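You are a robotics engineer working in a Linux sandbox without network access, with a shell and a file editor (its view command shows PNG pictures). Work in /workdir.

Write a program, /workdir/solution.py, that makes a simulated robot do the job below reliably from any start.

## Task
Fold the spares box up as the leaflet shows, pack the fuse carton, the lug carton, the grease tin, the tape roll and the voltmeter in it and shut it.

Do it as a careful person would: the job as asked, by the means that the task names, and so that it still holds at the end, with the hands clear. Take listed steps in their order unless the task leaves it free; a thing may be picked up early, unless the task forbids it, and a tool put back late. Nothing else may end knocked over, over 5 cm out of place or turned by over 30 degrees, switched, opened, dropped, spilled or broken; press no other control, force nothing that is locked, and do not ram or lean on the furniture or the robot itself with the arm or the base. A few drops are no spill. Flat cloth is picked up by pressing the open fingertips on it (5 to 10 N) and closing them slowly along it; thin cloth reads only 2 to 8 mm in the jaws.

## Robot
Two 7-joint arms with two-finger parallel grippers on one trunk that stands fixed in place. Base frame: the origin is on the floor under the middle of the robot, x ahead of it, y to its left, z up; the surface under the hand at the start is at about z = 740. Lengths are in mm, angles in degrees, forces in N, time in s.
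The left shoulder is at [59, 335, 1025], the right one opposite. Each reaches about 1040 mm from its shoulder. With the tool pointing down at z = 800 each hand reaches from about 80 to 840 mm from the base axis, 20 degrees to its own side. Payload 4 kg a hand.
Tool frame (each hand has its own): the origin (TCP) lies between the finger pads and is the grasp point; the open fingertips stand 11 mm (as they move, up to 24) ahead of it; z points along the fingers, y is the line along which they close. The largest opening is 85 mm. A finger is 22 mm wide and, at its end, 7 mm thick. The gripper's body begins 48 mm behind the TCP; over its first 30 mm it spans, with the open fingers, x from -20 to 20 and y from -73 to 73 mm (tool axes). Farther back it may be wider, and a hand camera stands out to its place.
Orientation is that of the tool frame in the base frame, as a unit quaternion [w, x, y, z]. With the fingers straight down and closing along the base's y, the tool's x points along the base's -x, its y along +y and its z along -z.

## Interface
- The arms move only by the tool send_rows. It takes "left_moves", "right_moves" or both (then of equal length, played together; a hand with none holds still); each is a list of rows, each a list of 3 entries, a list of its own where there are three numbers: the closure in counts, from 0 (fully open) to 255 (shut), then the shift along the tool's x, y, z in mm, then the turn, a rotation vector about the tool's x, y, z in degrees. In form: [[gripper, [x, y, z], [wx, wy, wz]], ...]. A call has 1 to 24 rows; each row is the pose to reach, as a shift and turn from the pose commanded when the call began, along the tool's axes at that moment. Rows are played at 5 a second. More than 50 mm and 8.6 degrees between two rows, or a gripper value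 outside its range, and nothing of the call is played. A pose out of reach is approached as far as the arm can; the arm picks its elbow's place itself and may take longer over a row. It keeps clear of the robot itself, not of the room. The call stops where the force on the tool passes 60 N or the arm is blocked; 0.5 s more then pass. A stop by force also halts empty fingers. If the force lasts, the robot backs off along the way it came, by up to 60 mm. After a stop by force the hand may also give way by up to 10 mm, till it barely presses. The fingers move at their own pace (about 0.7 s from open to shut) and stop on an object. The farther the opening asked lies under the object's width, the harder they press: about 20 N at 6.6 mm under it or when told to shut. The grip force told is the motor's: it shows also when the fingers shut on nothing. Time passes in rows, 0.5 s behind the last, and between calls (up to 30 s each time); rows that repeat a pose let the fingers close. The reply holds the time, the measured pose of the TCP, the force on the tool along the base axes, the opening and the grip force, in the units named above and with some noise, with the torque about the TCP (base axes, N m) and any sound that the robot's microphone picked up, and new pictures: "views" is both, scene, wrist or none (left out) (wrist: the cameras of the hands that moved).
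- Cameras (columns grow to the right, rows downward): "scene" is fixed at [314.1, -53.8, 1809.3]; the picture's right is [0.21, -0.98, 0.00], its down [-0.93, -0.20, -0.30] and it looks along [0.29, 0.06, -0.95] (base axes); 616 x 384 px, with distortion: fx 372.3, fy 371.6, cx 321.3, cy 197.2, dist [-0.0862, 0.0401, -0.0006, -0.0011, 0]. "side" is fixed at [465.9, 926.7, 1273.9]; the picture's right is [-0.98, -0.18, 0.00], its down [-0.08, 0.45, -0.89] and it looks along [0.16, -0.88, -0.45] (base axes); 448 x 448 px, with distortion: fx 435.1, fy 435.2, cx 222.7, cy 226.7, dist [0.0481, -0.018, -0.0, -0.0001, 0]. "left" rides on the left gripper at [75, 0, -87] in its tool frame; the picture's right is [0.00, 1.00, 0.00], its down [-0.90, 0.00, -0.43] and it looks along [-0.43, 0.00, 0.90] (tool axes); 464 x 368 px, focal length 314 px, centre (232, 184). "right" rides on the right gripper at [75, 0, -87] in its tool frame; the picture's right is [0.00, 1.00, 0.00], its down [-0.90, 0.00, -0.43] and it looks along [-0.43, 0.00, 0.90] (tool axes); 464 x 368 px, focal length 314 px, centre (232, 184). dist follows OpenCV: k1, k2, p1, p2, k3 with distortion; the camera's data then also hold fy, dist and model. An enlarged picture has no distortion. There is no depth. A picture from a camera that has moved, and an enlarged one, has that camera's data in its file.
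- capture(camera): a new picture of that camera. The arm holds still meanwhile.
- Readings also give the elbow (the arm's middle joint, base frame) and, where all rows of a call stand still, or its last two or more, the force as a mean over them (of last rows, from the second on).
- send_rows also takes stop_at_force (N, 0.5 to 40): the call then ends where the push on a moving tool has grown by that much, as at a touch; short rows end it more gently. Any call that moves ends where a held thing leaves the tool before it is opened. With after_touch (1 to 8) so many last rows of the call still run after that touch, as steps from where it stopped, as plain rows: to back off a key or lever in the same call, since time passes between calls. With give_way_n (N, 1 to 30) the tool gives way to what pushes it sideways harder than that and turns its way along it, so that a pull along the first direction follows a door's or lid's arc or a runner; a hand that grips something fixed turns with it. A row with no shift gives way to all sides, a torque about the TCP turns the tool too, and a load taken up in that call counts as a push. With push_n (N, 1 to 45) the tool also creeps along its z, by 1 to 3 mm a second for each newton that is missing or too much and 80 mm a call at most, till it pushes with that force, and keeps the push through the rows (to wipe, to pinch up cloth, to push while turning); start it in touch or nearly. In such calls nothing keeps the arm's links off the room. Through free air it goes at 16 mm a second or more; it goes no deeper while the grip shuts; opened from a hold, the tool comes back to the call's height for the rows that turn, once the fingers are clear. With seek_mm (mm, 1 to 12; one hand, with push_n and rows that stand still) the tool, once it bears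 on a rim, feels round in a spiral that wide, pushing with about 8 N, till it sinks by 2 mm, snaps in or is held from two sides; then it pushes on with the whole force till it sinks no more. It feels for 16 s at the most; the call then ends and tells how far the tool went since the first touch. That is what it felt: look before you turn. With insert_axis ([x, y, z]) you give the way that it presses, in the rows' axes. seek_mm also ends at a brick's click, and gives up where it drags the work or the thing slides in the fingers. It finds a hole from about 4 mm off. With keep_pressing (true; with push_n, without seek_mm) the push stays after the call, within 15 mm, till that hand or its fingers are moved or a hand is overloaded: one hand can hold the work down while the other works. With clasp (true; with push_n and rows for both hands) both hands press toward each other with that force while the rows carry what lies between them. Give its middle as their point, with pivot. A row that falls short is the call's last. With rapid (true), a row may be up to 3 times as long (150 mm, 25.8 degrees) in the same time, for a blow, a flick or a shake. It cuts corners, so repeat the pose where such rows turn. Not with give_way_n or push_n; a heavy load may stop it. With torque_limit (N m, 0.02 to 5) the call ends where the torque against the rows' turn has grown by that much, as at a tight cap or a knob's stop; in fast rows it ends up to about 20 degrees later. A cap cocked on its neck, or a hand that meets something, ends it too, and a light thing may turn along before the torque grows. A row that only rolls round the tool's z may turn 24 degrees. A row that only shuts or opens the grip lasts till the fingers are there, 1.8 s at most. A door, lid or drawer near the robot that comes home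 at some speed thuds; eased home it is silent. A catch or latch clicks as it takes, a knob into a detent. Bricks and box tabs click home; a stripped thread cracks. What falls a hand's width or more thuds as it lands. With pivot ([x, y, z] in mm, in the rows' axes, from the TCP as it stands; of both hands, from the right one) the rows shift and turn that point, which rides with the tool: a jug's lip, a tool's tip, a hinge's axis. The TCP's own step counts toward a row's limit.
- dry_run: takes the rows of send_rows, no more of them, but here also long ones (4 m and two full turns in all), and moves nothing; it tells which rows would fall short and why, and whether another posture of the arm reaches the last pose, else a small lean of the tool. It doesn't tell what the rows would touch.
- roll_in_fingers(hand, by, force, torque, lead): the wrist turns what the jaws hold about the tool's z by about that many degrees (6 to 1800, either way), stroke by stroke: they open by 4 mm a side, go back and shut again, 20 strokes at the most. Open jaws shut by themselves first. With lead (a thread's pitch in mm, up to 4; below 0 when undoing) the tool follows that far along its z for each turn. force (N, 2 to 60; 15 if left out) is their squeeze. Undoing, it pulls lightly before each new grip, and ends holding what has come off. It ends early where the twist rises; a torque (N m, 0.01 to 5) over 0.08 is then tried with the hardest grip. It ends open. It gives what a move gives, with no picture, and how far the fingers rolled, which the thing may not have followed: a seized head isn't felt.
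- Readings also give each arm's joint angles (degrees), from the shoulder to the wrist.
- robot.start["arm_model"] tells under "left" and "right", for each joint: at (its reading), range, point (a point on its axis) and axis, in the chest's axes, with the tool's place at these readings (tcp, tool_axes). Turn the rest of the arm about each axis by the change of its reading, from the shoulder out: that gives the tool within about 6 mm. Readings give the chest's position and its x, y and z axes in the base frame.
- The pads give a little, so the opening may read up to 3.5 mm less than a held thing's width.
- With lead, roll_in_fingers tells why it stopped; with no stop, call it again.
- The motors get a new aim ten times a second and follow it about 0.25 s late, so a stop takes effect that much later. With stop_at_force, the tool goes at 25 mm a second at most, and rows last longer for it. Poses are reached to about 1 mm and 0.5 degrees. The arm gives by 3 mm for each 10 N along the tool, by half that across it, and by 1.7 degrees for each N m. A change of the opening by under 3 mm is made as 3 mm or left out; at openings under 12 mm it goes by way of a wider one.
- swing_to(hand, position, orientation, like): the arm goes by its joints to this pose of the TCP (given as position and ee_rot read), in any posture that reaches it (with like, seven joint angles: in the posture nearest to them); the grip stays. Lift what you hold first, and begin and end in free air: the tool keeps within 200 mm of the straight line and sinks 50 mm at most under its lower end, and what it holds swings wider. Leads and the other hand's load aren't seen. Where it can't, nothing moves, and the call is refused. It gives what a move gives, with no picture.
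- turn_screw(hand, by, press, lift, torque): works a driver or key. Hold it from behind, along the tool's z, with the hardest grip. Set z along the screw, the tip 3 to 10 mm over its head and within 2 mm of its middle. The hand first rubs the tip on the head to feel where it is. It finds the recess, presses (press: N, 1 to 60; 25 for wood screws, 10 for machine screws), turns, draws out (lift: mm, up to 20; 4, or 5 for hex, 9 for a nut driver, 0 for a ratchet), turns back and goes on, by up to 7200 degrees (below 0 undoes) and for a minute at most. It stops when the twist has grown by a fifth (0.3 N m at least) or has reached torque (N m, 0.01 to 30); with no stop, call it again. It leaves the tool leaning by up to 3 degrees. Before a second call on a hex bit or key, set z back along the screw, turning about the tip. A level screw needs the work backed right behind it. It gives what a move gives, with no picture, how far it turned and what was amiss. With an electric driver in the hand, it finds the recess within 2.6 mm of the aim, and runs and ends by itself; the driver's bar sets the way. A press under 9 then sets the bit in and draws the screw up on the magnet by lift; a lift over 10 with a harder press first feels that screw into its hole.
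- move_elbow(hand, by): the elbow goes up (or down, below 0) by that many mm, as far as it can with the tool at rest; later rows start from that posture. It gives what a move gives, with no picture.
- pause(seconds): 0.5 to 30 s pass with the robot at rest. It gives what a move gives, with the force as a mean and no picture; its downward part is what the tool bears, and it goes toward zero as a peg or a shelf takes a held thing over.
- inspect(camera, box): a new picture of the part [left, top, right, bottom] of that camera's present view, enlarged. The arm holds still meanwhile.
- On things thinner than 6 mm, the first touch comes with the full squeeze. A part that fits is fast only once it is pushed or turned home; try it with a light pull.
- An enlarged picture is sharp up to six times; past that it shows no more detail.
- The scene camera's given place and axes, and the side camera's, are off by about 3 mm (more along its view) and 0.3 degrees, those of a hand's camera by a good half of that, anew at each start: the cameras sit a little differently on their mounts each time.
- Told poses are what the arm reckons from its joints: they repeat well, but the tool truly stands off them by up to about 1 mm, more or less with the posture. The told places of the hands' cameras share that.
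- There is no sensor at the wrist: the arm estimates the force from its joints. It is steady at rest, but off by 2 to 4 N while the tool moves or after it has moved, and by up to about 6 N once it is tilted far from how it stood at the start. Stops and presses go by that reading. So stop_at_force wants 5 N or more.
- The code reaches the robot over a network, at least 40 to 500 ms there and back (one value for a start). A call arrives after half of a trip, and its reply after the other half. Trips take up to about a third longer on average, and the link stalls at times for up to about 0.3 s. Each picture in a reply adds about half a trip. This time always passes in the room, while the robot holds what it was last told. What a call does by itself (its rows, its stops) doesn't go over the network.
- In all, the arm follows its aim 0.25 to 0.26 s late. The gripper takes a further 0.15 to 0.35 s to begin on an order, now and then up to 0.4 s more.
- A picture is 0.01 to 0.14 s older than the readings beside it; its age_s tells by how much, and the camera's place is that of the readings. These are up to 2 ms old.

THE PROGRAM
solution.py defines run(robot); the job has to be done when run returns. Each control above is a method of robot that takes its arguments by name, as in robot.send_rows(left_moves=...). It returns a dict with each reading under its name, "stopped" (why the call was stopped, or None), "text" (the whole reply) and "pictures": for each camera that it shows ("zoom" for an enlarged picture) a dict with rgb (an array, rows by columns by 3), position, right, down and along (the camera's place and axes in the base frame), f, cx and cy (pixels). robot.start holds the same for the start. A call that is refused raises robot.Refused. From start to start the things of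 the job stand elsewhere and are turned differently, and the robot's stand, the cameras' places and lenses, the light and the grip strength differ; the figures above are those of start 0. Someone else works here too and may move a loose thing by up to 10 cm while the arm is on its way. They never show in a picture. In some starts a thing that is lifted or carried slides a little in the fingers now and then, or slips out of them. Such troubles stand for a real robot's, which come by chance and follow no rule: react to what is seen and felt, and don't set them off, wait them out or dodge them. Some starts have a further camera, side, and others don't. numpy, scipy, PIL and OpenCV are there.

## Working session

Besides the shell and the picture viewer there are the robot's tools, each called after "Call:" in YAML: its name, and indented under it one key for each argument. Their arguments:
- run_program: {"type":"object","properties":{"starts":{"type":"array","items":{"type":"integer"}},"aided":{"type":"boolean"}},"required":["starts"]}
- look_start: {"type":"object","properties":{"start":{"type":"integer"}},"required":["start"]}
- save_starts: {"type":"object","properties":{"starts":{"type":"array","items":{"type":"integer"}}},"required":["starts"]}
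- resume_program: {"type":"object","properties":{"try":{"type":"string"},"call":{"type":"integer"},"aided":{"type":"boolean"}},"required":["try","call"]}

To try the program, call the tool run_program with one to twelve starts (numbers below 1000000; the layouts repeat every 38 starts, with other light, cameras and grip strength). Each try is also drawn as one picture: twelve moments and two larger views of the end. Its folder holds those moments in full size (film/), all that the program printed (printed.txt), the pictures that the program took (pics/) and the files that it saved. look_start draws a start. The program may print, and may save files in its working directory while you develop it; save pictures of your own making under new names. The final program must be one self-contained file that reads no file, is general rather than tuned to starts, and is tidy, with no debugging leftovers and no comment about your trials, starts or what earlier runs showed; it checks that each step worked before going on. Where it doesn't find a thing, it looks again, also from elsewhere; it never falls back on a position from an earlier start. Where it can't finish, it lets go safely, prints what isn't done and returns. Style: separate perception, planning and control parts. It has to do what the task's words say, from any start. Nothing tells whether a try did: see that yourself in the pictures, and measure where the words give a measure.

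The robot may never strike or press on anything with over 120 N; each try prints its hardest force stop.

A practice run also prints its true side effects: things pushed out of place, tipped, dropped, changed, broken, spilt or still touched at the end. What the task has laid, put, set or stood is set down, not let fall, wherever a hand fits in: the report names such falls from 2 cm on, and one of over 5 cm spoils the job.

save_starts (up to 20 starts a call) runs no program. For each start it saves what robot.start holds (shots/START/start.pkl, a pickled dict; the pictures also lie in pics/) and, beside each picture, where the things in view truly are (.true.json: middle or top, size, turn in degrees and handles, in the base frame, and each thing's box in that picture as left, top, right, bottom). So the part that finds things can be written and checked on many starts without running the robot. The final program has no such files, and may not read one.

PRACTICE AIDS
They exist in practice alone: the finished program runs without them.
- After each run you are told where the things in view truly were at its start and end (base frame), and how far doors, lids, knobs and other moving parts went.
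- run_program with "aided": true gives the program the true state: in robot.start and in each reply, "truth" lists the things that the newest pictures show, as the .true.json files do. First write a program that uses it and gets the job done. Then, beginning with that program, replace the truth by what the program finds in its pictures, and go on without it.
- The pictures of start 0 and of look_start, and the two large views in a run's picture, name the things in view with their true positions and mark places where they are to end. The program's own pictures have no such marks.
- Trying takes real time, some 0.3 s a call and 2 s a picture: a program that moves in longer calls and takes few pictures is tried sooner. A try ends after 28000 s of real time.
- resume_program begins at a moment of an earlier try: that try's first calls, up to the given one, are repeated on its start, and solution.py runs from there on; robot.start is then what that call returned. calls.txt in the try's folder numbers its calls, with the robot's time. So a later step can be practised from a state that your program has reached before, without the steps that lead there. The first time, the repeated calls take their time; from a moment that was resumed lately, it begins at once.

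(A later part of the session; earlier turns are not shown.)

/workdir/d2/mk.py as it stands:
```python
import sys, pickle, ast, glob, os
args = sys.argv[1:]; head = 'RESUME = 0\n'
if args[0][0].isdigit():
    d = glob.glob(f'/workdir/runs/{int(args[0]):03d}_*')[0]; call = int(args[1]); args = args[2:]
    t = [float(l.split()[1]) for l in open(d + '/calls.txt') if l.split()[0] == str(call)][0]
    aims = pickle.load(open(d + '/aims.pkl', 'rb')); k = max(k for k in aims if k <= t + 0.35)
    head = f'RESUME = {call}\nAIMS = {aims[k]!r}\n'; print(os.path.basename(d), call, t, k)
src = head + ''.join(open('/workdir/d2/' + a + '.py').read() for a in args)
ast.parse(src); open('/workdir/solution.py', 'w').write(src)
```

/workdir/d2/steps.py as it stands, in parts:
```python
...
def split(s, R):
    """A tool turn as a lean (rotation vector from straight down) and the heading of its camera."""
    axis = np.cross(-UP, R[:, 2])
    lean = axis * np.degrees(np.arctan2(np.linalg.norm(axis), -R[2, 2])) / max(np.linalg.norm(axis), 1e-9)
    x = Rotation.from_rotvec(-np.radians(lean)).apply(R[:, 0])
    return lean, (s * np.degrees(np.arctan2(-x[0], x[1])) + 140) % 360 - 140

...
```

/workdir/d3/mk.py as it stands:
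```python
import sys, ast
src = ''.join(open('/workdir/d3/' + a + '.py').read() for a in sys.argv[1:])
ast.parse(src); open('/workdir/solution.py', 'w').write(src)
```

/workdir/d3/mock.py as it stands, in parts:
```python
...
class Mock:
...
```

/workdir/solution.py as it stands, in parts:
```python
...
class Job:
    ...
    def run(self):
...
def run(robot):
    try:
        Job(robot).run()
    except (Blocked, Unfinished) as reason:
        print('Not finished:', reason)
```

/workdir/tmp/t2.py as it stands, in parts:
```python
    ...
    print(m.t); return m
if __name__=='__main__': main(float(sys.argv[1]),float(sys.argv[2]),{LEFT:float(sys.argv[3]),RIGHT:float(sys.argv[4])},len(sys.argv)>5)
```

Call:
run_program:
  starts: [4,0,24]
  aided: true

```text
start 4: the program crashed; ended at 0 s after 1 calls; force stops 0; side effects: none; picture: runs/029_start4/film.png
truly, at the start (base frame, mm): spares box middle [493.0, 21.0, 741.0], turned -90.0 degrees; fuse carton middle [525.0, 308.0, 749.0], turned -176.0 degrees; spares box inside top [495.0, 21.0, 743.0], turned -90.0 degrees; lug carton middle [421.0, 280.0, 750.0], turned -108.0 degrees; grease tin middle [612.0, 256.0, 749.0], turned -145.0 degrees; tape roll middle [348.0, -203.0, 749.0], turned 59.0 degrees; voltmeter middle [588.0, -239.0, 750.0], turned 173.0 degrees; spares box right side middle [493.0, -103.0, 741.0], turned to 0.0 degrees (shut 90.0, open 0.0); spares box right back ear middle [589.0, -103.0, 741.0], turned to 0.0 degrees (shut 90.0, open 0.0); spares box right front ear middle [394.0, -102.0, 741.0], turned to -0.0 degrees (shut 90.0, open 0.0); spares box back wall middle [590.0, 21.0, 741.0], turned to -0.0 degrees (shut 90.0, open 0.0); spares box right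 lid wing middle [684.0, -93.0, 741.0], turned to 0.0 degrees (shut 90.0, open 0.0); spares box front wall middle [397.0, 22.0, 741.0], turned to -0.0 degrees (shut 90.0, open 0.0); spares box lid middle [682.0, 21.0, 741.0], turned to 0.0 degrees (shut 90.0, open 0.0); spares box wall top middle [371.0, 22.0, 741.0], turned to -0.0 degrees (shut 90.0, open 0.0); spares box inner wall middle [345.0, 22.0, 741.0], turned to 0.0 degrees (shut 90.0, open 0.0)
truly, at the end (base frame, mm): spares box middle [493.0, 21.0, 741.0], turned -90.0 degrees; fuse carton middle [525.0, 308.0, 749.0], turned -176.0 degrees; spares box inside top [495.0, 21.0, 743.0], turned -90.0 degrees; lug carton middle [421.0, 280.0, 750.0], turned -108.0 degrees; grease tin middle [612.0, 256.0, 749.0], turned -145.0 degrees; tape roll middle [348.0, -203.0, 749.0], turned 59.0 degrees; voltmeter middle [588.0, -239.0, 750.0], turned 173.0 degrees; spares box right side middle [493.0, -103.0, 741.0], turned to 0.0 degrees (shut 90.0, open 0.0); spares box right back ear middle [589.0, -103.0, 741.0], turned to 0.0 degrees (shut 90.0, open 0.0); spares box right front ear middle [394.0, -102.0, 741.0], turned to -0.0 degrees (shut 90.0, open 0.0); spares box back wall middle [590.0, 21.0, 741.0], turned to -0.0 degrees (shut 90.0, open 0.0); spares box right lid wing middle [684.0, -93.0, 741.0], turned to 0.0 degrees (shut 90.0, open 0.0); spares box front wall middle [397.0, 22.0, 741.0], turned to -0.0 degrees (shut 90.0, open 0.0); spares box lid middle [682.0, 21.0, 741.0], turned to 0.0 degrees (shut 90.0, open 0.0); spares box wall top middle [371.0, 22.0, 741.0], turned to -0.0 degrees (shut 90.0, open 0.0); spares box inner wall middle [345.0, 22.0, 741.0], turned to 0.0 degrees (shut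 90.0, open 0.0)
truly, parts that move: spares box right side turns from 90 (shut) to 0 (open) degrees: 0 at the start, 0 to 0 on the way, 0 at the end; spares box right back ear turns from 90 (shut) to 0 (open) degrees: 0 at the start, 0 to 0 on the way, 0 at the end; spares box right front ear turns from 90 (shut) to 0 (open) degrees: -0 at the start, -0 to -0 on the way, -0 at the end; spares box back wall turns from 90 (shut) to 0 (open) degrees: -0 at the start, -0 to -0 on the way, -0 at the end; spares box right lid wing turns from 90 (shut) to 0 (open) degrees: 0 at the start, 0 to 0 on the way, 0 at the end; spares box front wall turns from 90 (shut) to 0 (open) degrees: -0 at the start, -0 to -0 on the way, -0 at the end; spares box lid turns from 90 (shut) to 0 (open) degrees: 0 at the start, 0 to 0 on the way, 0 at the end; spares box wall top turns from 90 (shut) to 0 (open) degrees: -0 at the start, -0 to -0 on the way, -0 at the end
Traceback (most recent call last):
  File "solution.py", line 968, in run
    Job(robot).run()
    ~~~~~~~~~~~~~~^^
  File "solution.py", line 958, in run
    self.eyes.survey()
    ~~~~~~~~~~~~~~~~^^
  File "solution.py", line 771, in survey
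    return self.look('start', ['scene'])
           ~~~~~~~~~^^^^^^^^^^^^^^^^^^^^
  File "solution.py", line 767, in look
    note(f"look{D['looks']} #{D['n']} {D['last']['time_s']:.0f}s/{time.time() - D['t0']:.0f}", kind, *([ang(T.values())] if 'name' not in more else [more['name'], T[more['name']]['centre'], T[more['name']]['yaw'], T[more['name']]['tilt'], a.opening(more['s'])]))
                                       ~~~~~~~~~^^^^^^^^^^
KeyError: 'time_s'

start 0: the program crashed; ended at 1 s after 1 calls; force stops 0; side effects: none; picture: runs/029_start0/film.png
truly, at the start (base frame, mm): spares box middle [515.0, -73.0, 741.0], turned -80.0 degrees; fuse carton middle [511.0, 184.0, 749.0], turned 29.0 degrees; spares box inside top [517.0, -72.0, 743.0], turned -80.0 degrees; lug carton middle [663.0, 295.0, 750.0], turned 3.0 degrees; grease tin middle [597.0, 187.0, 749.0], turned 16.0 degrees; tape roll middle [417.0, -280.0, 749.0], turned 30.0 degrees; voltmeter middle [690.0, -243.0, 750.0], turned 143.0 degrees; spares box right front ear middle [438.0, -212.0, 741.0], turned to -0.0 degrees (shut 90.0, open 0.0); spares box left side middle [494.0, 50.0, 741.0], turned to 0.0 degrees (shut 90.0, open 0.0); spares box left back ear middle [589.0, 66.0, 741.0], turned to 0.0 degrees (shut 90.0, open 0.0); spares box right side middle [536.0, -195.0, 741.0], turned to 0.0 degrees (shut 90.0, open 0.0); spares box left front ear middle [396.0, 33.0, 741.0], turned to -0.0 degrees (shut 90.0, open 0.0); spares box right back ear middle [631.0, -178.0, 741.0], turned to 0.0 degrees (shut 90.0, open 0.0); spares box left lid wing middle [684.0, 72.0, 741.0], turned to 0.0 degrees (shut 90.0, open 0.0); spares box front wall middle [420.0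, -89.0, 741.0], turned to -0.0 degrees (shut 90.0, open 0.0); spares box wall top middle [394.0, -93.0, 741.0], turned to -0.0 degrees (shut 90.0, open 0.0)
truly, at the end (base frame, mm): spares box middle [515.0, -73.0, 741.0], turned -80.0 degrees; fuse carton middle [511.0, 184.0, 749.0], turned 29.0 degrees; spares box inside top [517.0, -72.0, 743.0], turned -80.0 degrees; lug carton middle [663.0, 295.0, 750.0], turned 3.0 degrees; grease tin middle [597.0, 187.0, 749.0], turned 16.0 degrees; tape roll middle [417.0, -280.0, 749.0], turned 30.0 degrees; voltmeter middle [690.0, -243.0, 750.0], turned 143.0 degrees; spares box right front ear middle [438.0, -212.0, 741.0], turned to -0.0 degrees (shut 90.0, open 0.0); spares box left side middle [494.0, 50.0, 741.0], turned to 0.0 degrees (shut 90.0, open 0.0); spares box left back ear middle [589.0, 66.0, 741.0], turned to 0.0 degrees (shut 90.0, open 0.0); spares box right side middle [536.0, -195.0, 741.0], turned to 0.0 degrees (shut 90.0, open 0.0); spares box left front ear middle [396.0, 33.0, 741.0], turned to -0.0 degrees (shut 90.0, open 0.0); spares box right back ear middle [631.0, -178.0, 741.0], turned to 0.0 degrees (shut 90.0, open 0.0); spares box left lid wing middle [684.0, 72.0, 741.0], turned to 0.0 degrees (shut 90.0, open 0.0); spares box front wall middle [420.0, -89.0, 741.0], turned to -0.0 degrees (shut 90.0, open 0.0); spares box wall top middle [394.0, -93.0, 741.0], turned to -0.0 degrees (shut 90.0, open 0.0)
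truly, parts that move: spares box right front ear turns from 90 (shut) to 0 (open) degrees: -0 at the start, -0 to -0 on the way, -0 at the end; spares box left side turns from 90 (shut) to 0 (open) degrees: 0 at the start, 0 to 0 on the way, 0 at the end; spares box left back ear turns from 90 (shut) to 0 (open) degrees: 0 at the start, 0 to 0 on the way, 0 at the end; spares box right side turns from 90 (shut) to 0 (open) degrees: 0 at the start, 0 to 0 on the way, 0 at the end; spares box left front ear turns from 90 (shut) to 0 (open) degrees: -0 at the start, -0 to -0 on the way, -0 at the end; spares box right back ear turns from 90 (shut) to 0 (open) degrees: 0 at the start, 0 to 0 on the way, 0 at the end; spares box left lid wing turns from 90 (shut) to 0 (open) degrees: 0 at the start, 0 to 0 on the way, 0 at the end; spares box front wall turns from 90 (shut) to 0 (open) degrees: -0 at the start, -0 to -0 on the way, -0 at the end
Traceback (most recent call last):
  File "solution.py", line 968, in run
    Job(robot).run()
    ~~~~~~~~~~~~~~^^
  File "solution.py", line 958, in run
    self.eyes.survey()
    ~~~~~~~~~~~~~~~~^^
  File "solution.py", line 771, in survey
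    return self.look('start', ['scene'])
           ~~~~~~~~~^^^^^^^^^^^^^^^^^^^^
  File "solution.py", line 767, in look
    note(f"look{D['looks']} #{D['n']} {D['last']['time_s']:.0f}s/{time.time() - D['t0']:.0f}", kind, *([ang(T.values())] if 'name' not in more else [more['name'], T[more['name']]['centre'], T[more['name']]['yaw'], T[more['name']]['tilt'], a.opening(more['s'])]))
                                       ~~~~~~~~~^^^^^^^^^^
KeyError: 'time_s'

start 24: the program crashed; ended at 0 s after 1 calls; force stops 0; side effects: none; picture: runs/029_start24/film.png
truly, at the start (base frame, mm): spares box middle [555.0, 8.0, 741.0], turned -149.0 degrees; fuse carton middle [402.0, 184.0, 749.0], turned 99.0 degrees; spares box inside top [556.0, 7.0, 743.0], turned -149.0 degrees; lug carton middle [498.0, 362.0, 750.0], turned -50.0 degrees; grease tin middle [404.0, 418.0, 749.0], turned 85.0 degrees; tape roll middle [318.0, -110.0, 749.0], turned 179.0 degrees; voltmeter middle [494.0, -316.0, 750.0], turned -5.0 degrees; spares box right back ear middle [498.0, -138.0, 741.0], turned to 0.0 degrees (shut 90.0, open 0.0); spares box back wall middle [605.0, -75.0, 741.0], turned to -0.0 degrees (shut 90.0, open 0.0); spares box right side middle [449.0, -55.0, 741.0], turned to 0.0 degrees (shut 90.0, open 0.0); spares box right lid wing middle [554.0, -214.0, 741.0], turned to 0.0 degrees (shut 90.0, open 0.0); spares box lid middle [651.0, -154.0, 741.0], turned to 0.0 degrees (shut 90.0, open 0.0); leaflet middle [719.0, 364.0, 873.0], turned -85.0 degrees; spares box right front ear middle [398.0, 31.0, 741.0], turned to -0.0 degrees (shut 90.0, open 0.0); spares box front wall middle [506.0, 92.0, 741.0], turned to -0.0 degrees (shut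 90.0, open 0.0); spares box left back ear middle [711.0, -12.0, 741.0], turned to 0.0 degrees (shut 90.0, open 0.0)
truly, at the end (base frame, mm): spares box middle [555.0, 8.0, 741.0], turned -149.0 degrees; fuse carton middle [402.0, 184.0, 749.0], turned 99.0 degrees; spares box inside top [556.0, 7.0, 743.0], turned -149.0 degrees; lug carton middle [498.0, 362.0, 750.0], turned -50.0 degrees; grease tin middle [404.0, 418.0, 749.0], turned 85.0 degrees; tape roll middle [318.0, -110.0, 749.0], turned 179.0 degrees; voltmeter middle [494.0, -316.0, 750.0], turned -5.0 degrees; spares box right back ear middle [498.0, -138.0, 741.0], turned to 0.0 degrees (shut 90.0, open 0.0); spares box back wall middle [605.0, -75.0, 741.0], turned to -0.0 degrees (shut 90.0, open 0.0); spares box right side middle [449.0, -55.0, 741.0], turned to 0.0 degrees (shut 90.0, open 0.0); spares box right lid wing middle [554.0, -214.0, 741.0], turned to 0.0 degrees (shut 90.0, open 0.0); spares box lid middle [651.0, -154.0, 741.0], turned to 0.0 degrees (shut 90.0, open 0.0); leaflet middle [719.0, 364.0, 873.0], turned -85.0 degrees; spares box right front ear middle [398.0, 31.0, 741.0], turned to -0.0 degrees (shut 90.0, open 0.0); spares box front wall middle [506.0, 92.0, 741.0], turned to -0.0 degrees (shut 90.0, open 0.0); spares box left back ear middle [711.0, -12.0, 741.0], turned to 0.0 degrees (shut 90.0, open 0.0)
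truly, parts that move: spares box right back ear turns from 90 (shut) to 0 (open) degrees: 0 at the start, 0 to 0 on the way, 0 at the end; spares box back wall turns from 90 (shut) to 0 (open) degrees: -0 at the start, -0 to -0 on the way, -0 at the end; spares box right side turns from 90 (shut) to 0 (open) degrees: 0 at the start, 0 to 0 on the way, 0 at the end; spares box right lid wing turns from 90 (shut) to 0 (open) degrees: 0 at the start, 0 to 0 on the way, 0 at the end; spares box lid turns from 90 (shut) to 0 (open) degrees: 0 at the start, 0 to 0 on the way, 0 at the end; spares box right front ear turns from 90 (shut) to 0 (open) degrees: -0 at the start, -0 to -0 on the way, -0 at the end; spares box front wall turns from 90 (shut) to 0 (open) degrees: -0 at the start, -0 to -0 on the way, -0 at the end; spares box left back ear turns from 90 (shut) to 0 (open) degrees: 0 at the start, 0 to 0 on the way, 0 at the end
Traceback (most recent call last):
  File "solution.py", line 968, in run
    Job(robot).run()
    ~~~~~~~~~~~~~~^^
  File "solution.py", line 958, in run
    self.eyes.survey()
    ~~~~~~~~~~~~~~~~^^
  File "solution.py", line 771, in survey
    return self.look('start', ['scene'])
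           ~~~~~~~~~^^^^^^^^^^^^^^^^^^^^
  File "solution.py", line 767, in look
    note(f"look{D['looks']} #{D['n']} {D['last']['time_s']:.0f}s/{time.time() - D['t0']:.0f}", kind, *([ang(T.values())] if 'name' not in more else [more['name'], T[more['name']]['centre'], T[more['name']]['yaw'], T[more['name']]['tilt'], a.opening(more['s'])]))
                                       ~~~~~~~~~^^^^^^^^^^
KeyError: 'time_s'
```

```bash
cd /workdir; sed -i "s/{D\['last'\]\['time_s'\]:.0f}s/{a.reply['time_s']:.0f}s/" d3/trueeyes.py; python d3/mk.py geom model poses plan ctrl fold dbg trueeyes job
cat > tmp/t4.py <<'EOF'
import sys,json,glob,time,os; sys.path.insert(0,'/workdir/d3')
from mock import *
src=open('/workdir/solution.py').read(); os.makedirs('/tmp/m',exist_ok=True); os.chdir('/tmp/m')
T={}
for f in glob.glob(f'/workdir/shots/24/pics/*.true.json'):
    for t in json.load(open(f))['things']: T[t['name']]=t
m=Mock(24); m.start['truth']=list(T.values())
m.capture=lambda camera: dict(pictures=m.start['pictures'],truth=list(T.values()),text='',stopped=None)
exec(src); run(m)
EOF
python tmp/t4.py | head -12
```

```text
Traceback (most recent call last):
  File "/workdir/tmp/t4.py", line 9, in <module>
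    exec(src); run(m)
               ~~~^^^
  File "<string>", line 968, in run
  File "<string>", line 958, in run
  File "<string>", line 771, in survey
  File "<string>", line 756, in look
  File "<string>", line 747, in _shot
KeyError: 'scene'
```

Call:
run_program:
  starts: [4,0,24]
  aided: true

```text
start 4: the program ran to its end; ended at 169 s after 67 calls; force stops 0; side effects: spares inner is still touched; spares right side is still touched; picture: runs/030_start4/film.png
truly, at the start (base frame, mm): spares box middle [493.0, 21.0, 741.0], turned -90.0 degrees; fuse carton middle [525.0, 308.0, 749.0], turned -176.0 degrees; spares box inside top [495.0, 21.0, 743.0], turned -90.0 degrees; lug carton middle [421.0, 280.0, 750.0], turned -108.0 degrees; grease tin middle [612.0, 256.0, 749.0], turned -145.0 degrees; tape roll middle [348.0, -203.0, 749.0], turned 59.0 degrees; voltmeter middle [588.0, -239.0, 750.0], turned 173.0 degrees; spares box right side middle [493.0, -103.0, 741.0], turned to 0.0 degrees (shut 90.0, open 0.0); spares box right back ear middle [589.0, -103.0, 741.0], turned to 0.0 degrees (shut 90.0, open 0.0); spares box right front ear middle [394.0, -102.0, 741.0], turned to -0.0 degrees (shut 90.0, open 0.0); spares box back wall middle [590.0, 21.0, 741.0], turned to -0.0 degrees (shut 90.0, open 0.0); spares box right lid wing middle [684.0, -93.0, 741.0], turned to 0.0 degrees (shut 90.0, open 0.0); spares box front wall middle [397.0, 22.0, 741.0], turned to -0.0 degrees (shut 90.0, open 0.0); spares box lid middle [682.0, 21.0, 741.0], turned to 0.0 degrees (shut 90.0, open 0.0); spares box wall top middle [371.0, 22.0, 741.0], turned to -0.0 degrees (shut 90.0, open 0.0); spares box inner wall middle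 [345.0, 22.0, 741.0], turned to 0.0 degrees (shut 90.0, open 0.0)
truly, at the end (base frame, mm): spares box middle [503.0, -13.0, 741.0], turned -92.0 degrees; fuse carton middle [525.0, 308.0, 749.0], turned -176.0 degrees; spares box inside top [505.0, -13.0, 743.0], turned -92.0 degrees; lug carton middle [421.0, 280.0, 750.0], turned -108.0 degrees; grease tin middle [612.0, 256.0, 749.0], turned -145.0 degrees; tape roll middle [348.0, -203.0, 749.0], turned 59.0 degrees; voltmeter middle [588.0, -239.0, 750.0], turned 173.0 degrees; spares box right side middle [501.0, -114.0, 764.0], turned to 89.5 degrees (shut 90.0, open 0.0); spares box right back ear middle [573.0, -91.0, 764.0], turned to 88.4 degrees (shut 90.0, open 0.0); spares box right front ear middle [441.0, -86.0, 764.0], turned to 111.3 degrees (shut 90.0, open 0.0); spares box inner wall middle [457.0, -11.0, 798.0], turned to 13.2 degrees (shut 90.0, open 0.0); spares box wall top middle [434.0, -11.0, 789.0], turned to 54.0 degrees (shut 90.0, open 0.0); spares box front wall middle [430.0, -11.0, 764.0], turned to 91.5 degrees (shut 90.0, open 0.0); spares box back wall middle [600.0, -15.0, 741.0], turned to 0.2 degrees (shut 90.0, open 0.0); spares box left front ear middle [440.0, 66.0, 768.0], turned to 99.1 degrees (shut 90.0, open 0.0); spares box right lid wing middle [691.0, -132.0, 742.0], turned to 1.3 degrees (shut 90.0, open 0.0)
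truly, parts that move: spares box right side turns from 90 (shut) to 0 (open) degrees: 0 at the start, 0 to 147.8 on the way, 89.5 at the end; spares box right back ear turns from 90 (shut) to 0 (open) degrees: 0 at the start, -32.3 to 153.4 on the way, 88.4 at the end; spares box right front ear turns from 90 (shut) to 0 (open) degrees: -0 at the start, -32.3 to 152.7 on the way, 111.3 at the end; spares box back wall turns from 90 (shut) to 0 (open) degrees: -0 at the start, -0 to 7.6 on the way, 0.2 at the end; spares box right lid wing turns from 90 (shut) to 0 (open) degrees: 0 at the start, 0 to 1.5 on the way, 1.3 at the end; spares box front wall turns from 90 (shut) to 0 (open) degrees: -0 at the start, -0 to 91.5 on the way, 91.5 at the end; spares box lid turns from 90 (shut) to 0 (open) degrees: 0 at the start, -0.1 to 0 on the way, 0 at the end; spares box wall top turns from 90 (shut) to 0 (open) degrees: -0 at the start, -0 to 54 on the way, 54 at the end
look1 #1 0s/1 start  B493,21,741/-90/0
look2 #7 13s/27 survey  B493,21,741/-90/0
STEP place_blank
route Spot(x=493.0, y=21.0, yaw=-90.0) [Spot(x=495, y=-20, yaw=-90.0)] Spot(x=666.2, y=237.4, yaw=82.0)
look3 #13 23s/51 survey  B497,-14,741/-91/0
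STEP fold_sides
look4 #20 43s/106 box ls=16 llw=2 B497,-14,741/-91/0
look5 #27 59s/140 box rs=16 rlw=2 ls=18 B498,-13,741/-91/0
look6 #39 93s/209 box rs=84 rbe=-14 rfe=-14 ls=84 lbe=-13 lfe=-14 B498,-14,742/-91/0
STEP fold_ears
look7 #51 124s/272 box rs=84 rbe=-14 rfe=-14 ls=77 lbe=88 lfe=87 B499,-14,741/-91/0
look8 #63 154s/339 box rs=79 rbe=88 rfe=87 ls=77 lbe=88 lfe=87 B499,-14,741/-91/0
STEP lock_front_wall
#67 169s send_ L(65,-42,63) F(-3,-1,2) j-20,25,51,25 R(101,33,9) F(3,-2,22) op3 j11,-16,72,-12 rs=89 rbe=88 rfe=111 iw=13 wt=54 fw=92 lfe=99 B503,-13,741/-92/0  left hand out of reach, approached as far as the arm can: row 18 (row 18: the arm would meet the other arm; short by 4.0 mm and 2.0 degrees)
Not finished: a pose is out of reach

start 0: the program ran to its end; ended at 211 s after 82 calls; force stops 0; side effects: spares is still touched; spares inner is still touched; spares right side is still touched; picture: runs/030_start0/film.png
truly, at the start (base frame, mm): spares box middle [515.0, -73.0, 741.0], turned -80.0 degrees; fuse carton middle [511.0, 184.0, 749.0], turned 29.0 degrees; spares box inside top [517.0, -72.0, 743.0], turned -80.0 degrees; lug carton middle [663.0, 295.0, 750.0], turned 3.0 degrees; grease tin middle [597.0, 187.0, 749.0], turned 16.0 degrees; tape roll middle [417.0, -280.0, 749.0], turned 30.0 degrees; voltmeter middle [690.0, -243.0, 750.0], turned 143.0 degrees; spares box right front ear middle [438.0, -212.0, 741.0], turned to -0.0 degrees (shut 90.0, open 0.0); spares box left side middle [494.0, 50.0, 741.0], turned to 0.0 degrees (shut 90.0, open 0.0); spares box left back ear middle [589.0, 66.0, 741.0], turned to 0.0 degrees (shut 90.0, open 0.0); spares box right side middle [536.0, -195.0, 741.0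], turned to 0.0 degrees (shut 90.0, open 0.0); spares box left front ear middle [396.0, 33.0, 741.0], turned to -0.0 degrees (shut 90.0, open 0.0); spares box right back ear middle [631.0, -178.0, 741.0], turned to 0.0 degrees (shut 90.0, open 0.0); spares box left lid wing middle [684.0, 72.0, 741.0], turned to 0.0 degrees (shut 90.0, open 0.0); spares box front wall middle [420.0, -89.0, 741.0], turned to -0.0 degrees (shut 90.0, open 0.0); spares box wall top middle [394.0, -93.0, 741.0], turned to -0.0 degrees (shut 90.0, open 0.0)
truly, at the end (base frame, mm): spares box middle [508.0, -80.0, 741.0], turned -87.0 degrees; fuse carton middle [511.0, 184.0, 749.0], turned 29.0 degrees; spares box inside top [510.0, -80.0, 743.0], turned -87.0 degrees; lug carton middle [663.0, 295.0, 750.0], turned 3.0 degrees; grease tin middle [597.0, 187.0, 749.0], turned 16.0 degrees; tape roll middle [417.0, -280.0, 749.0], turned 30.0 degrees; voltmeter middle [687.0, -321.0, 750.0], turned 143.0 degrees; spares box right side middle [513.0, -182.0, 764.0], turned to 89.6 degrees (shut 90.0, open 0.0); spares box right back ear middle [583.0, -153.0, 764.0], turned to 88.3 degrees (shut 90.0, open 0.0); spares box inner wall middle [455.0, -83.0, 808.0], turned to 12.3 degrees (shut 90.0, open 0.0); spares box right front ear middle [451.0, -158.0, 764.0], turned to 109.4 degrees (shut 90.0, open 0.0); spares box wall top middle [437.0, -84.0, 789.0], turned to 32.3 degrees (shut 90.0, open 0.0); spares box front wall middle [435.0, -84.0, 764.0], turned to 91.4 degrees (shut 90.0, open 0.0); spares box back wall middle [605.0, -75.0, 741.0], turned to 0.2 degrees (shut 90.0, open 0.0); spares box right lid wing middle [705.0, -184.0, 742.0], turned to 1.3 degrees (shut 90.0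, open 0.0); spares box left front ear middle [436.0, -6.0, 769.0], turned to 96.0 degrees (shut 90.0, open 0.0)
truly, parts that move: spares box right front ear turns from 90 (shut) to 0 (open) degrees: -0 at the start, -27.9 to 151.2 on the way, 109.4 at the end; spares box left side turns from 90 (shut) to 0 (open) degrees: 0 at the start, 0 to 146.9 on the way, 79.1 at the end; spares box left back ear turns from 90 (shut) to 0 (open) degrees: 0 at the start, -28.4 to 151.9 on the way, 88.2 at the end; spares box right side turns from 90 (shut) to 0 (open) degrees: 0 at the start, 0 to 146.7 on the way, 89.6 at the end; spares box left front ear turns from 90 (shut) to 0 (open) degrees: -0 at the start, -28.5 to 152.4 on the way, 96 at the end; spares box right back ear turns from 90 (shut) to 0 (open) degrees: 0 at the start, -27.9 to 151.4 on the way, 88.3 at the end; spares box left lid wing turns from 90 (shut) to 0 (open) degrees: 0 at the start, 0 to 1.5 on the way, 1.3 at the end; spares box front wall turns from 90 (shut) to 0 (open) degrees: -0 at the start, -0 to 91.4 on the way, 91.4 at the end
look1 #1 0s/2 start  B515,-73,741/-80/0
look2 #6 7s/16 survey  B515,-73,741/-80/0
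STEP place_blank
route Spot(x=515.0, y=-73.0, yaw=-80.0) [Spot(x=495, y=-80, yaw=-90.0)] None
carry voltmeter right Spot(x=690.0, y=-243.0, yaw=143.0) 233.0 Spot(x=687.0, y=-320.0, yaw=143.0) 233.0
look3 #8 15s/25 spare voltmeter [690.0, -243.0, 750.0] 143.0 0 50.0
opening 36.0 36
look4 #12 21s/35 spare voltmeter [690.0, -243.0, 839.0] 143.0 0 36.0
look5 #14 24s/41 spare voltmeter [687.0, -320.0, 821.0] 143.0 0 36.0
look6 #18 30s/52 spare voltmeter [687.0, -321.0, 750.0] 143.0 0 43.2
look7 #22 35s/66 survey  B515,-73,741/-80/0
look8 #28 47s/90 survey  B502,-81,742/-86/0
STEP fold_sides
look9 #35 68s/139 box ls=16 llw=2 B502,-81,741/-86/0
look10 #42 86s/171 box ls=18 rs=15 rlw=2 B502,-81,741/-86/0
look11 #54 122s/241 box rfe=-12 ls=84 lbe=-12 rs=84 lfe=-12 rbe=-12 B503,-81,742/-86/0
STEP fold_ears
look12 #66 158s/309 box rfe=-12 ls=79 lbe=88 rs=84 lfe=88 rbe=-12 B503,-80,741/-86/0
look13 #78 194s/371 box rfe=88 ls=79 lbe=88 rs=79 lfe=88 rbe=88 B504,-81,741/-86/0
STEP lock_front_wall
#82 210s send_ L(65,-52,73) F(-0,-5,3) j-21,36,56,7 R(102,33,6) F(-2,-2,19) op3 j9,-11,71,-4 rs=90 rbe=88 iw=12 rfe=109 wt=32 fw=91 lfe=96 B508,-80,741/-87/0  left hand out of reach, approached as far as the arm can: row 16 (row 16: the arm would meet the other arm; short by 4.0 mm and 2.0 degrees)
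Not finished: a pose is out of reach

start 24: the program ran to its end; ended at 191 s after 111 calls; force stops 0; side effects: none; picture: runs/030_start24/film.png
truly, at the start (base frame, mm): spares box middle [555.0, 8.0, 741.0], turned -149.0 degrees; fuse carton middle [402.0, 184.0, 749.0], turned 99.0 degrees; spares box inside top [556.0, 7.0, 743.0], turned -149.0 degrees; lug carton middle [498.0, 362.0, 750.0], turned -50.0 degrees; grease tin middle [404.0, 418.0, 749.0], turned 85.0 degrees; tape roll middle [318.0, -110.0, 749.0], turned 179.0 degrees; voltmeter middle [494.0, -316.0, 750.0], turned -5.0 degrees; spares box right back ear middle [498.0, -138.0, 741.0], turned to 0.0 degrees (shut 90.0, open 0.0); spares box back wall middle [605.0, -75.0, 741.0], turned to -0.0 degrees (shut 90.0, open 0.0); spares box right side middle [449.0, -55.0, 741.0], turned to 0.0 degrees (shut 90.0, open 0.0); spares box right lid wing middle [554.0, -214.0, 741.0], turned to 0.0 degrees (shut 90.0, open 0.0); spares box lid middle [651.0, -154.0, 741.0], turned to 0.0 degrees (shut 90.0, open 0.0); leaflet middle [719.0, 364.0, 873.0], turned -85.0 degrees; spares box right front ear middle [398.0, 31.0, 741.0], turned to -0.0 degrees (shut 90.0, open 0.0); spares box front wall middle [506.0, 92.0, 741.0], turned to -0.0 degrees (shut 90.0, open 0.0); spares box left back ear middle [711.0, -12.0, 741.0], turned to 0.0 degrees (shut 90.0, open 0.0)
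truly, at the end (base frame, mm): spares box middle [534.0, -77.0, 741.0], turned -118.0 degrees; fuse carton middle [402.0, 184.0, 749.0], turned 99.0 degrees; spares box inside top [536.0, -77.0, 743.0], turned -118.0 degrees; lug carton middle [498.0, 362.0, 750.0], turned -50.0 degrees; grease tin middle [404.0, 418.0, 749.0], turned 85.0 degrees; tape roll middle [319.0, -291.0, 749.0], turned -175.0 degrees; voltmeter middle [498.0, -379.0, 750.0], turned -5.0 degrees; leaflet middle [719.0, 364.0, 873.0], turned -85.0 degrees; spares box right back ear middle [561.0, -231.0, 742.0], turned to 0.6 degrees (shut 90.0, open 0.0); spares box right side middle [476.0, -186.0, 742.0], turned to 0.3 degrees (shut 90.0, open 0.0); spares box right lid wing middle [649.0, -267.0, 742.0], turned to 0.2 degrees (shut 90.0, open 0.0); spares box back wall middle [620.0, -122.0, 741.0], turned to -0.0 degrees (shut 90.0, open 0.0); spares box right front ear middle [388.0, -139.0, 742.0], turned to 0.2 degrees (shut 90.0, open 0.0); spares box left front ear middle [505.0, 80.0, 742.0], turned to 0.2 degrees (shut 90.0, open 0.0); spares box lid middle [701.0, -165.0, 742.0], turned to 0.0 degrees (shut 90.0, open 0.0); spares box left side middle [593.0, 33.0, 742.0], turned to 0.2 degrees (shut 90.0, open 0.0)
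truly, parts that move: spares box right back ear turns from 90 (shut) to 0 (open) degrees: 0 at the start, 0 to 0.6 on the way, 0.6 at the end; spares box back wall turns from 90 (shut) to 0 (open) degrees: -0 at the start, -0 to -0 on the way, -0 at the end; spares box right side turns from 90 (shut) to 0 (open) degrees: 0 at the start, 0 to 0.3 on the way, 0.3 at the end; spares box right lid wing turns from 90 (shut) to 0 (open) degrees: 0 at the start, 0 to 0.2 on the way, 0.2 at the end; spares box lid turns from 90 (shut) to 0 (open) degrees: 0 at the start, 0 to 0 on the way, 0 at the end; spares box right front ear turns from 90 (shut) to 0 (open) degrees: -0 at the start, -0 to 0.2 on the way, 0.2 at the end; spares box front wall turns from 90 (shut) to 0 (open) degrees: -0 at the start, -0 to 0.2 on the way, 0.1 at the end; spares box left back ear turns from 90 (shut) to 0 (open) degrees: 0 at the start, 0 to 0.3 on the way, 0.3 at the end
look1 #1 0s/2 start  B555,8,741/-149/0
look2 #6 6s/15 survey  B555,8,741/-149/0
STEP place_blank
route Spot(x=555.0, y=8.0, yaw=-149.0) [Spot(x=495, y=-110, yaw=-90.0)] Spot(x=641.1, y=146.3, yaw=95.0)
carry voltmeter right Spot(x=494.0, y=-316.0, yaw=-5.0) 265.0 Spot(x=498.0, y=-380.0, yaw=-5.0) 265.0
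look3 #8 12s/22 spare voltmeter [494.0, -316.0, 750.0] -5.0 0 50.0
opening 36.0 36
look4 #12 17s/31 spare voltmeter [494.0, -315.0, 839.0] -5.0 0 36.0
look5 #14 19s/36 spare voltmeter [498.0, -379.0, 821.0] -5.0 0 36.0
look6 #18 24s/46 spare voltmeter [498.0, -379.0, 750.0] -5.0 0 43.2
look7 #22 28s/56 survey  B555,8,741/-149/0
carry tape roll right Spot(x=318.0, y=-110.0, yaw=179.0) 359.0 Spot(x=318.0, y=-290.0, yaw=179.0) 359.0
look8 #24 32s/62 spare tape roll [318.0, -110.0, 749.0] 179.0 0 66.1
opening 52.0 52
look9 #28 38s/73 spare tape roll [318.0, -110.0, 838.0] -176.0 0 51.7
look10 #30 40s/80 spare tape roll [318.0, -290.0, 822.0] -176.0 0 51.7
look11 #34 45s/89 spare tape roll [319.0, -291.0, 749.0] -175.0 0 58.9
look12 #38 48s/97 survey  B555,8,741/-149/0
look13 #45 62s/128 survey  B542,-50,742/-128/0
look14 #51 74s/153 survey  B539,-64,742/-123/0
look15 #57 86s/174 survey  B539,-68,741/-121/0
look16 #63 98s/196 survey  B538,-71,741/-120/0
look17 #69 109s/217 survey  B537,-72,741/-120/0
look18 #75 122s/240 survey  B537,-74,741/-119/0
look19 #81 133s/262 survey  B537,-74,741/-119/0
look20 #87 145s/284 survey  B536,-75,742/-119/0
look21 #93 156s/306 survey  B536,-75,742/-119/0
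look22 #99 167s/327 survey  B535,-76,741/-118/0
look23 #105 178s/346 survey  B535,-76,741/-118/0
look24 #111 190s/364 survey  B534,-77,741/-118/0
Not finished: the blank could not be brought into place
```

```bash
cd /workdir; cat > tmp/show.py <<'EOF'
import sys,pickle,cv2,numpy as np,glob
def sheet(ims,W=1400):
    rows,cur=[],[]
    for i in ims:
        if cur and sum(a.shape[1] for a in cur)+i.shape[1]>W: rows.append(cur); cur=[]
        cur.append(i)
    rows.append(cur); out=[]
    for r in rows:
        H=max(a.shape[0] for a in r); out.append(np.hstack([np.pad(a,((0,H-a.shape[0]),(0,0),(0,0))) for a in r]))
    w=max(r.shape[1] for r in out)
    return np.vstack([np.pad(r,((0,0),(0,w-r.shape[1]),(0,0))) for r in out])
if __name__=='__main__':
    ims=[]
    for a in sys.argv[1:]:
        run,st,n,*c=a.split(':')
        d=pickle.load(open(f'/workdir/runs/{int(run):03d}_start{st}/look{int(n):02d}.pkl','rb'))
        for k,p in d['pictures'].items():
            if (k[0] in c[0]) if c else k!='scene':
                im=np.ascontiguousarray(p['rgb'][:,:,::-1]); cv2.putText(im,f'{st}:{n} {k}',(4,16),0,0.5,(0,255,255),1); ims.append(im)
    cv2.imwrite('/workdir/tmp/a.png',sheet(ims))
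EOF
python tmp/show.py 30:4:2:lrs 30:4:5 30:4:8 30:0:3 30:0:4; grep -n "" runs/030_start4/log.txt | tail -8 | cut -c1-250
```

```text
51:#59 150s send_ L(5,1,10) F(-6,-1,23) j-52,24,17,60 R(73,96,10) F(1,-1,2) j34,-33,58,-3 rbe=88 ls=77 lfe=87 lbe=88 rs=79 rfe=87 B499,-14,741/-91/0 
52:#60 154s send_ L(-99,60,190) F(-0,1,-1) j-67,16,51,64 R(100,60,190) F(0,-1,0) j-55,-0,50,77 lbe=88 rbe=88 ls=77 rs=79 lfe=87 rfe=87 B499,-14,741/-91/0 
53:look8 #63 154s/339 box rs=79 rbe=88 rfe=87 ls=77 lbe=88 lfe=87 B499,-14,741/-91/0
54:STEP lock_front_wall
55:#64 160s send_ L(62,-185,6) F(-3,3,-0) j15,64,26,-51 R(102,32,10) F(1,-0,0) op50 j11,-16,72,-12 rbe=88 rs=79 rfe=87 B499,-14,741/-91/0 
56:#65 161s send_ L(63,-185,6) F(-3,3,-0) j15,64,26,-51 R(102,32,10) F(1,-1,0) op3 j11,-16,72,-12 rs=90 rbe=88 rfe=87 B499,-13,742/-91/0 
57:#66 164s send_ L(68,-157,6) F(-2,-2,-0) j16,65,24,-48 R(101,32,9) F(4,-4,21) op3 j11,-16,72,-12 rs=90 rbe=88 iw=8 wt=9 rfe=87 fw=14 lfe=87 B503,-13,741/-92/0 
58:#67 169s send_ L(65,-42,63) F(-3,-1,2) j-20,25,51,25 R(101,33,9) F(3,-2,22) op3 j11,-16,72,-12 rs=89 rbe=88 rfe=111 iw=13 wt=54 fw=92 lfe=99 B503,-13,741/-92/0  left hand out of reach, approached as far as the arm can: row 18 (row 18: the arm woul
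```

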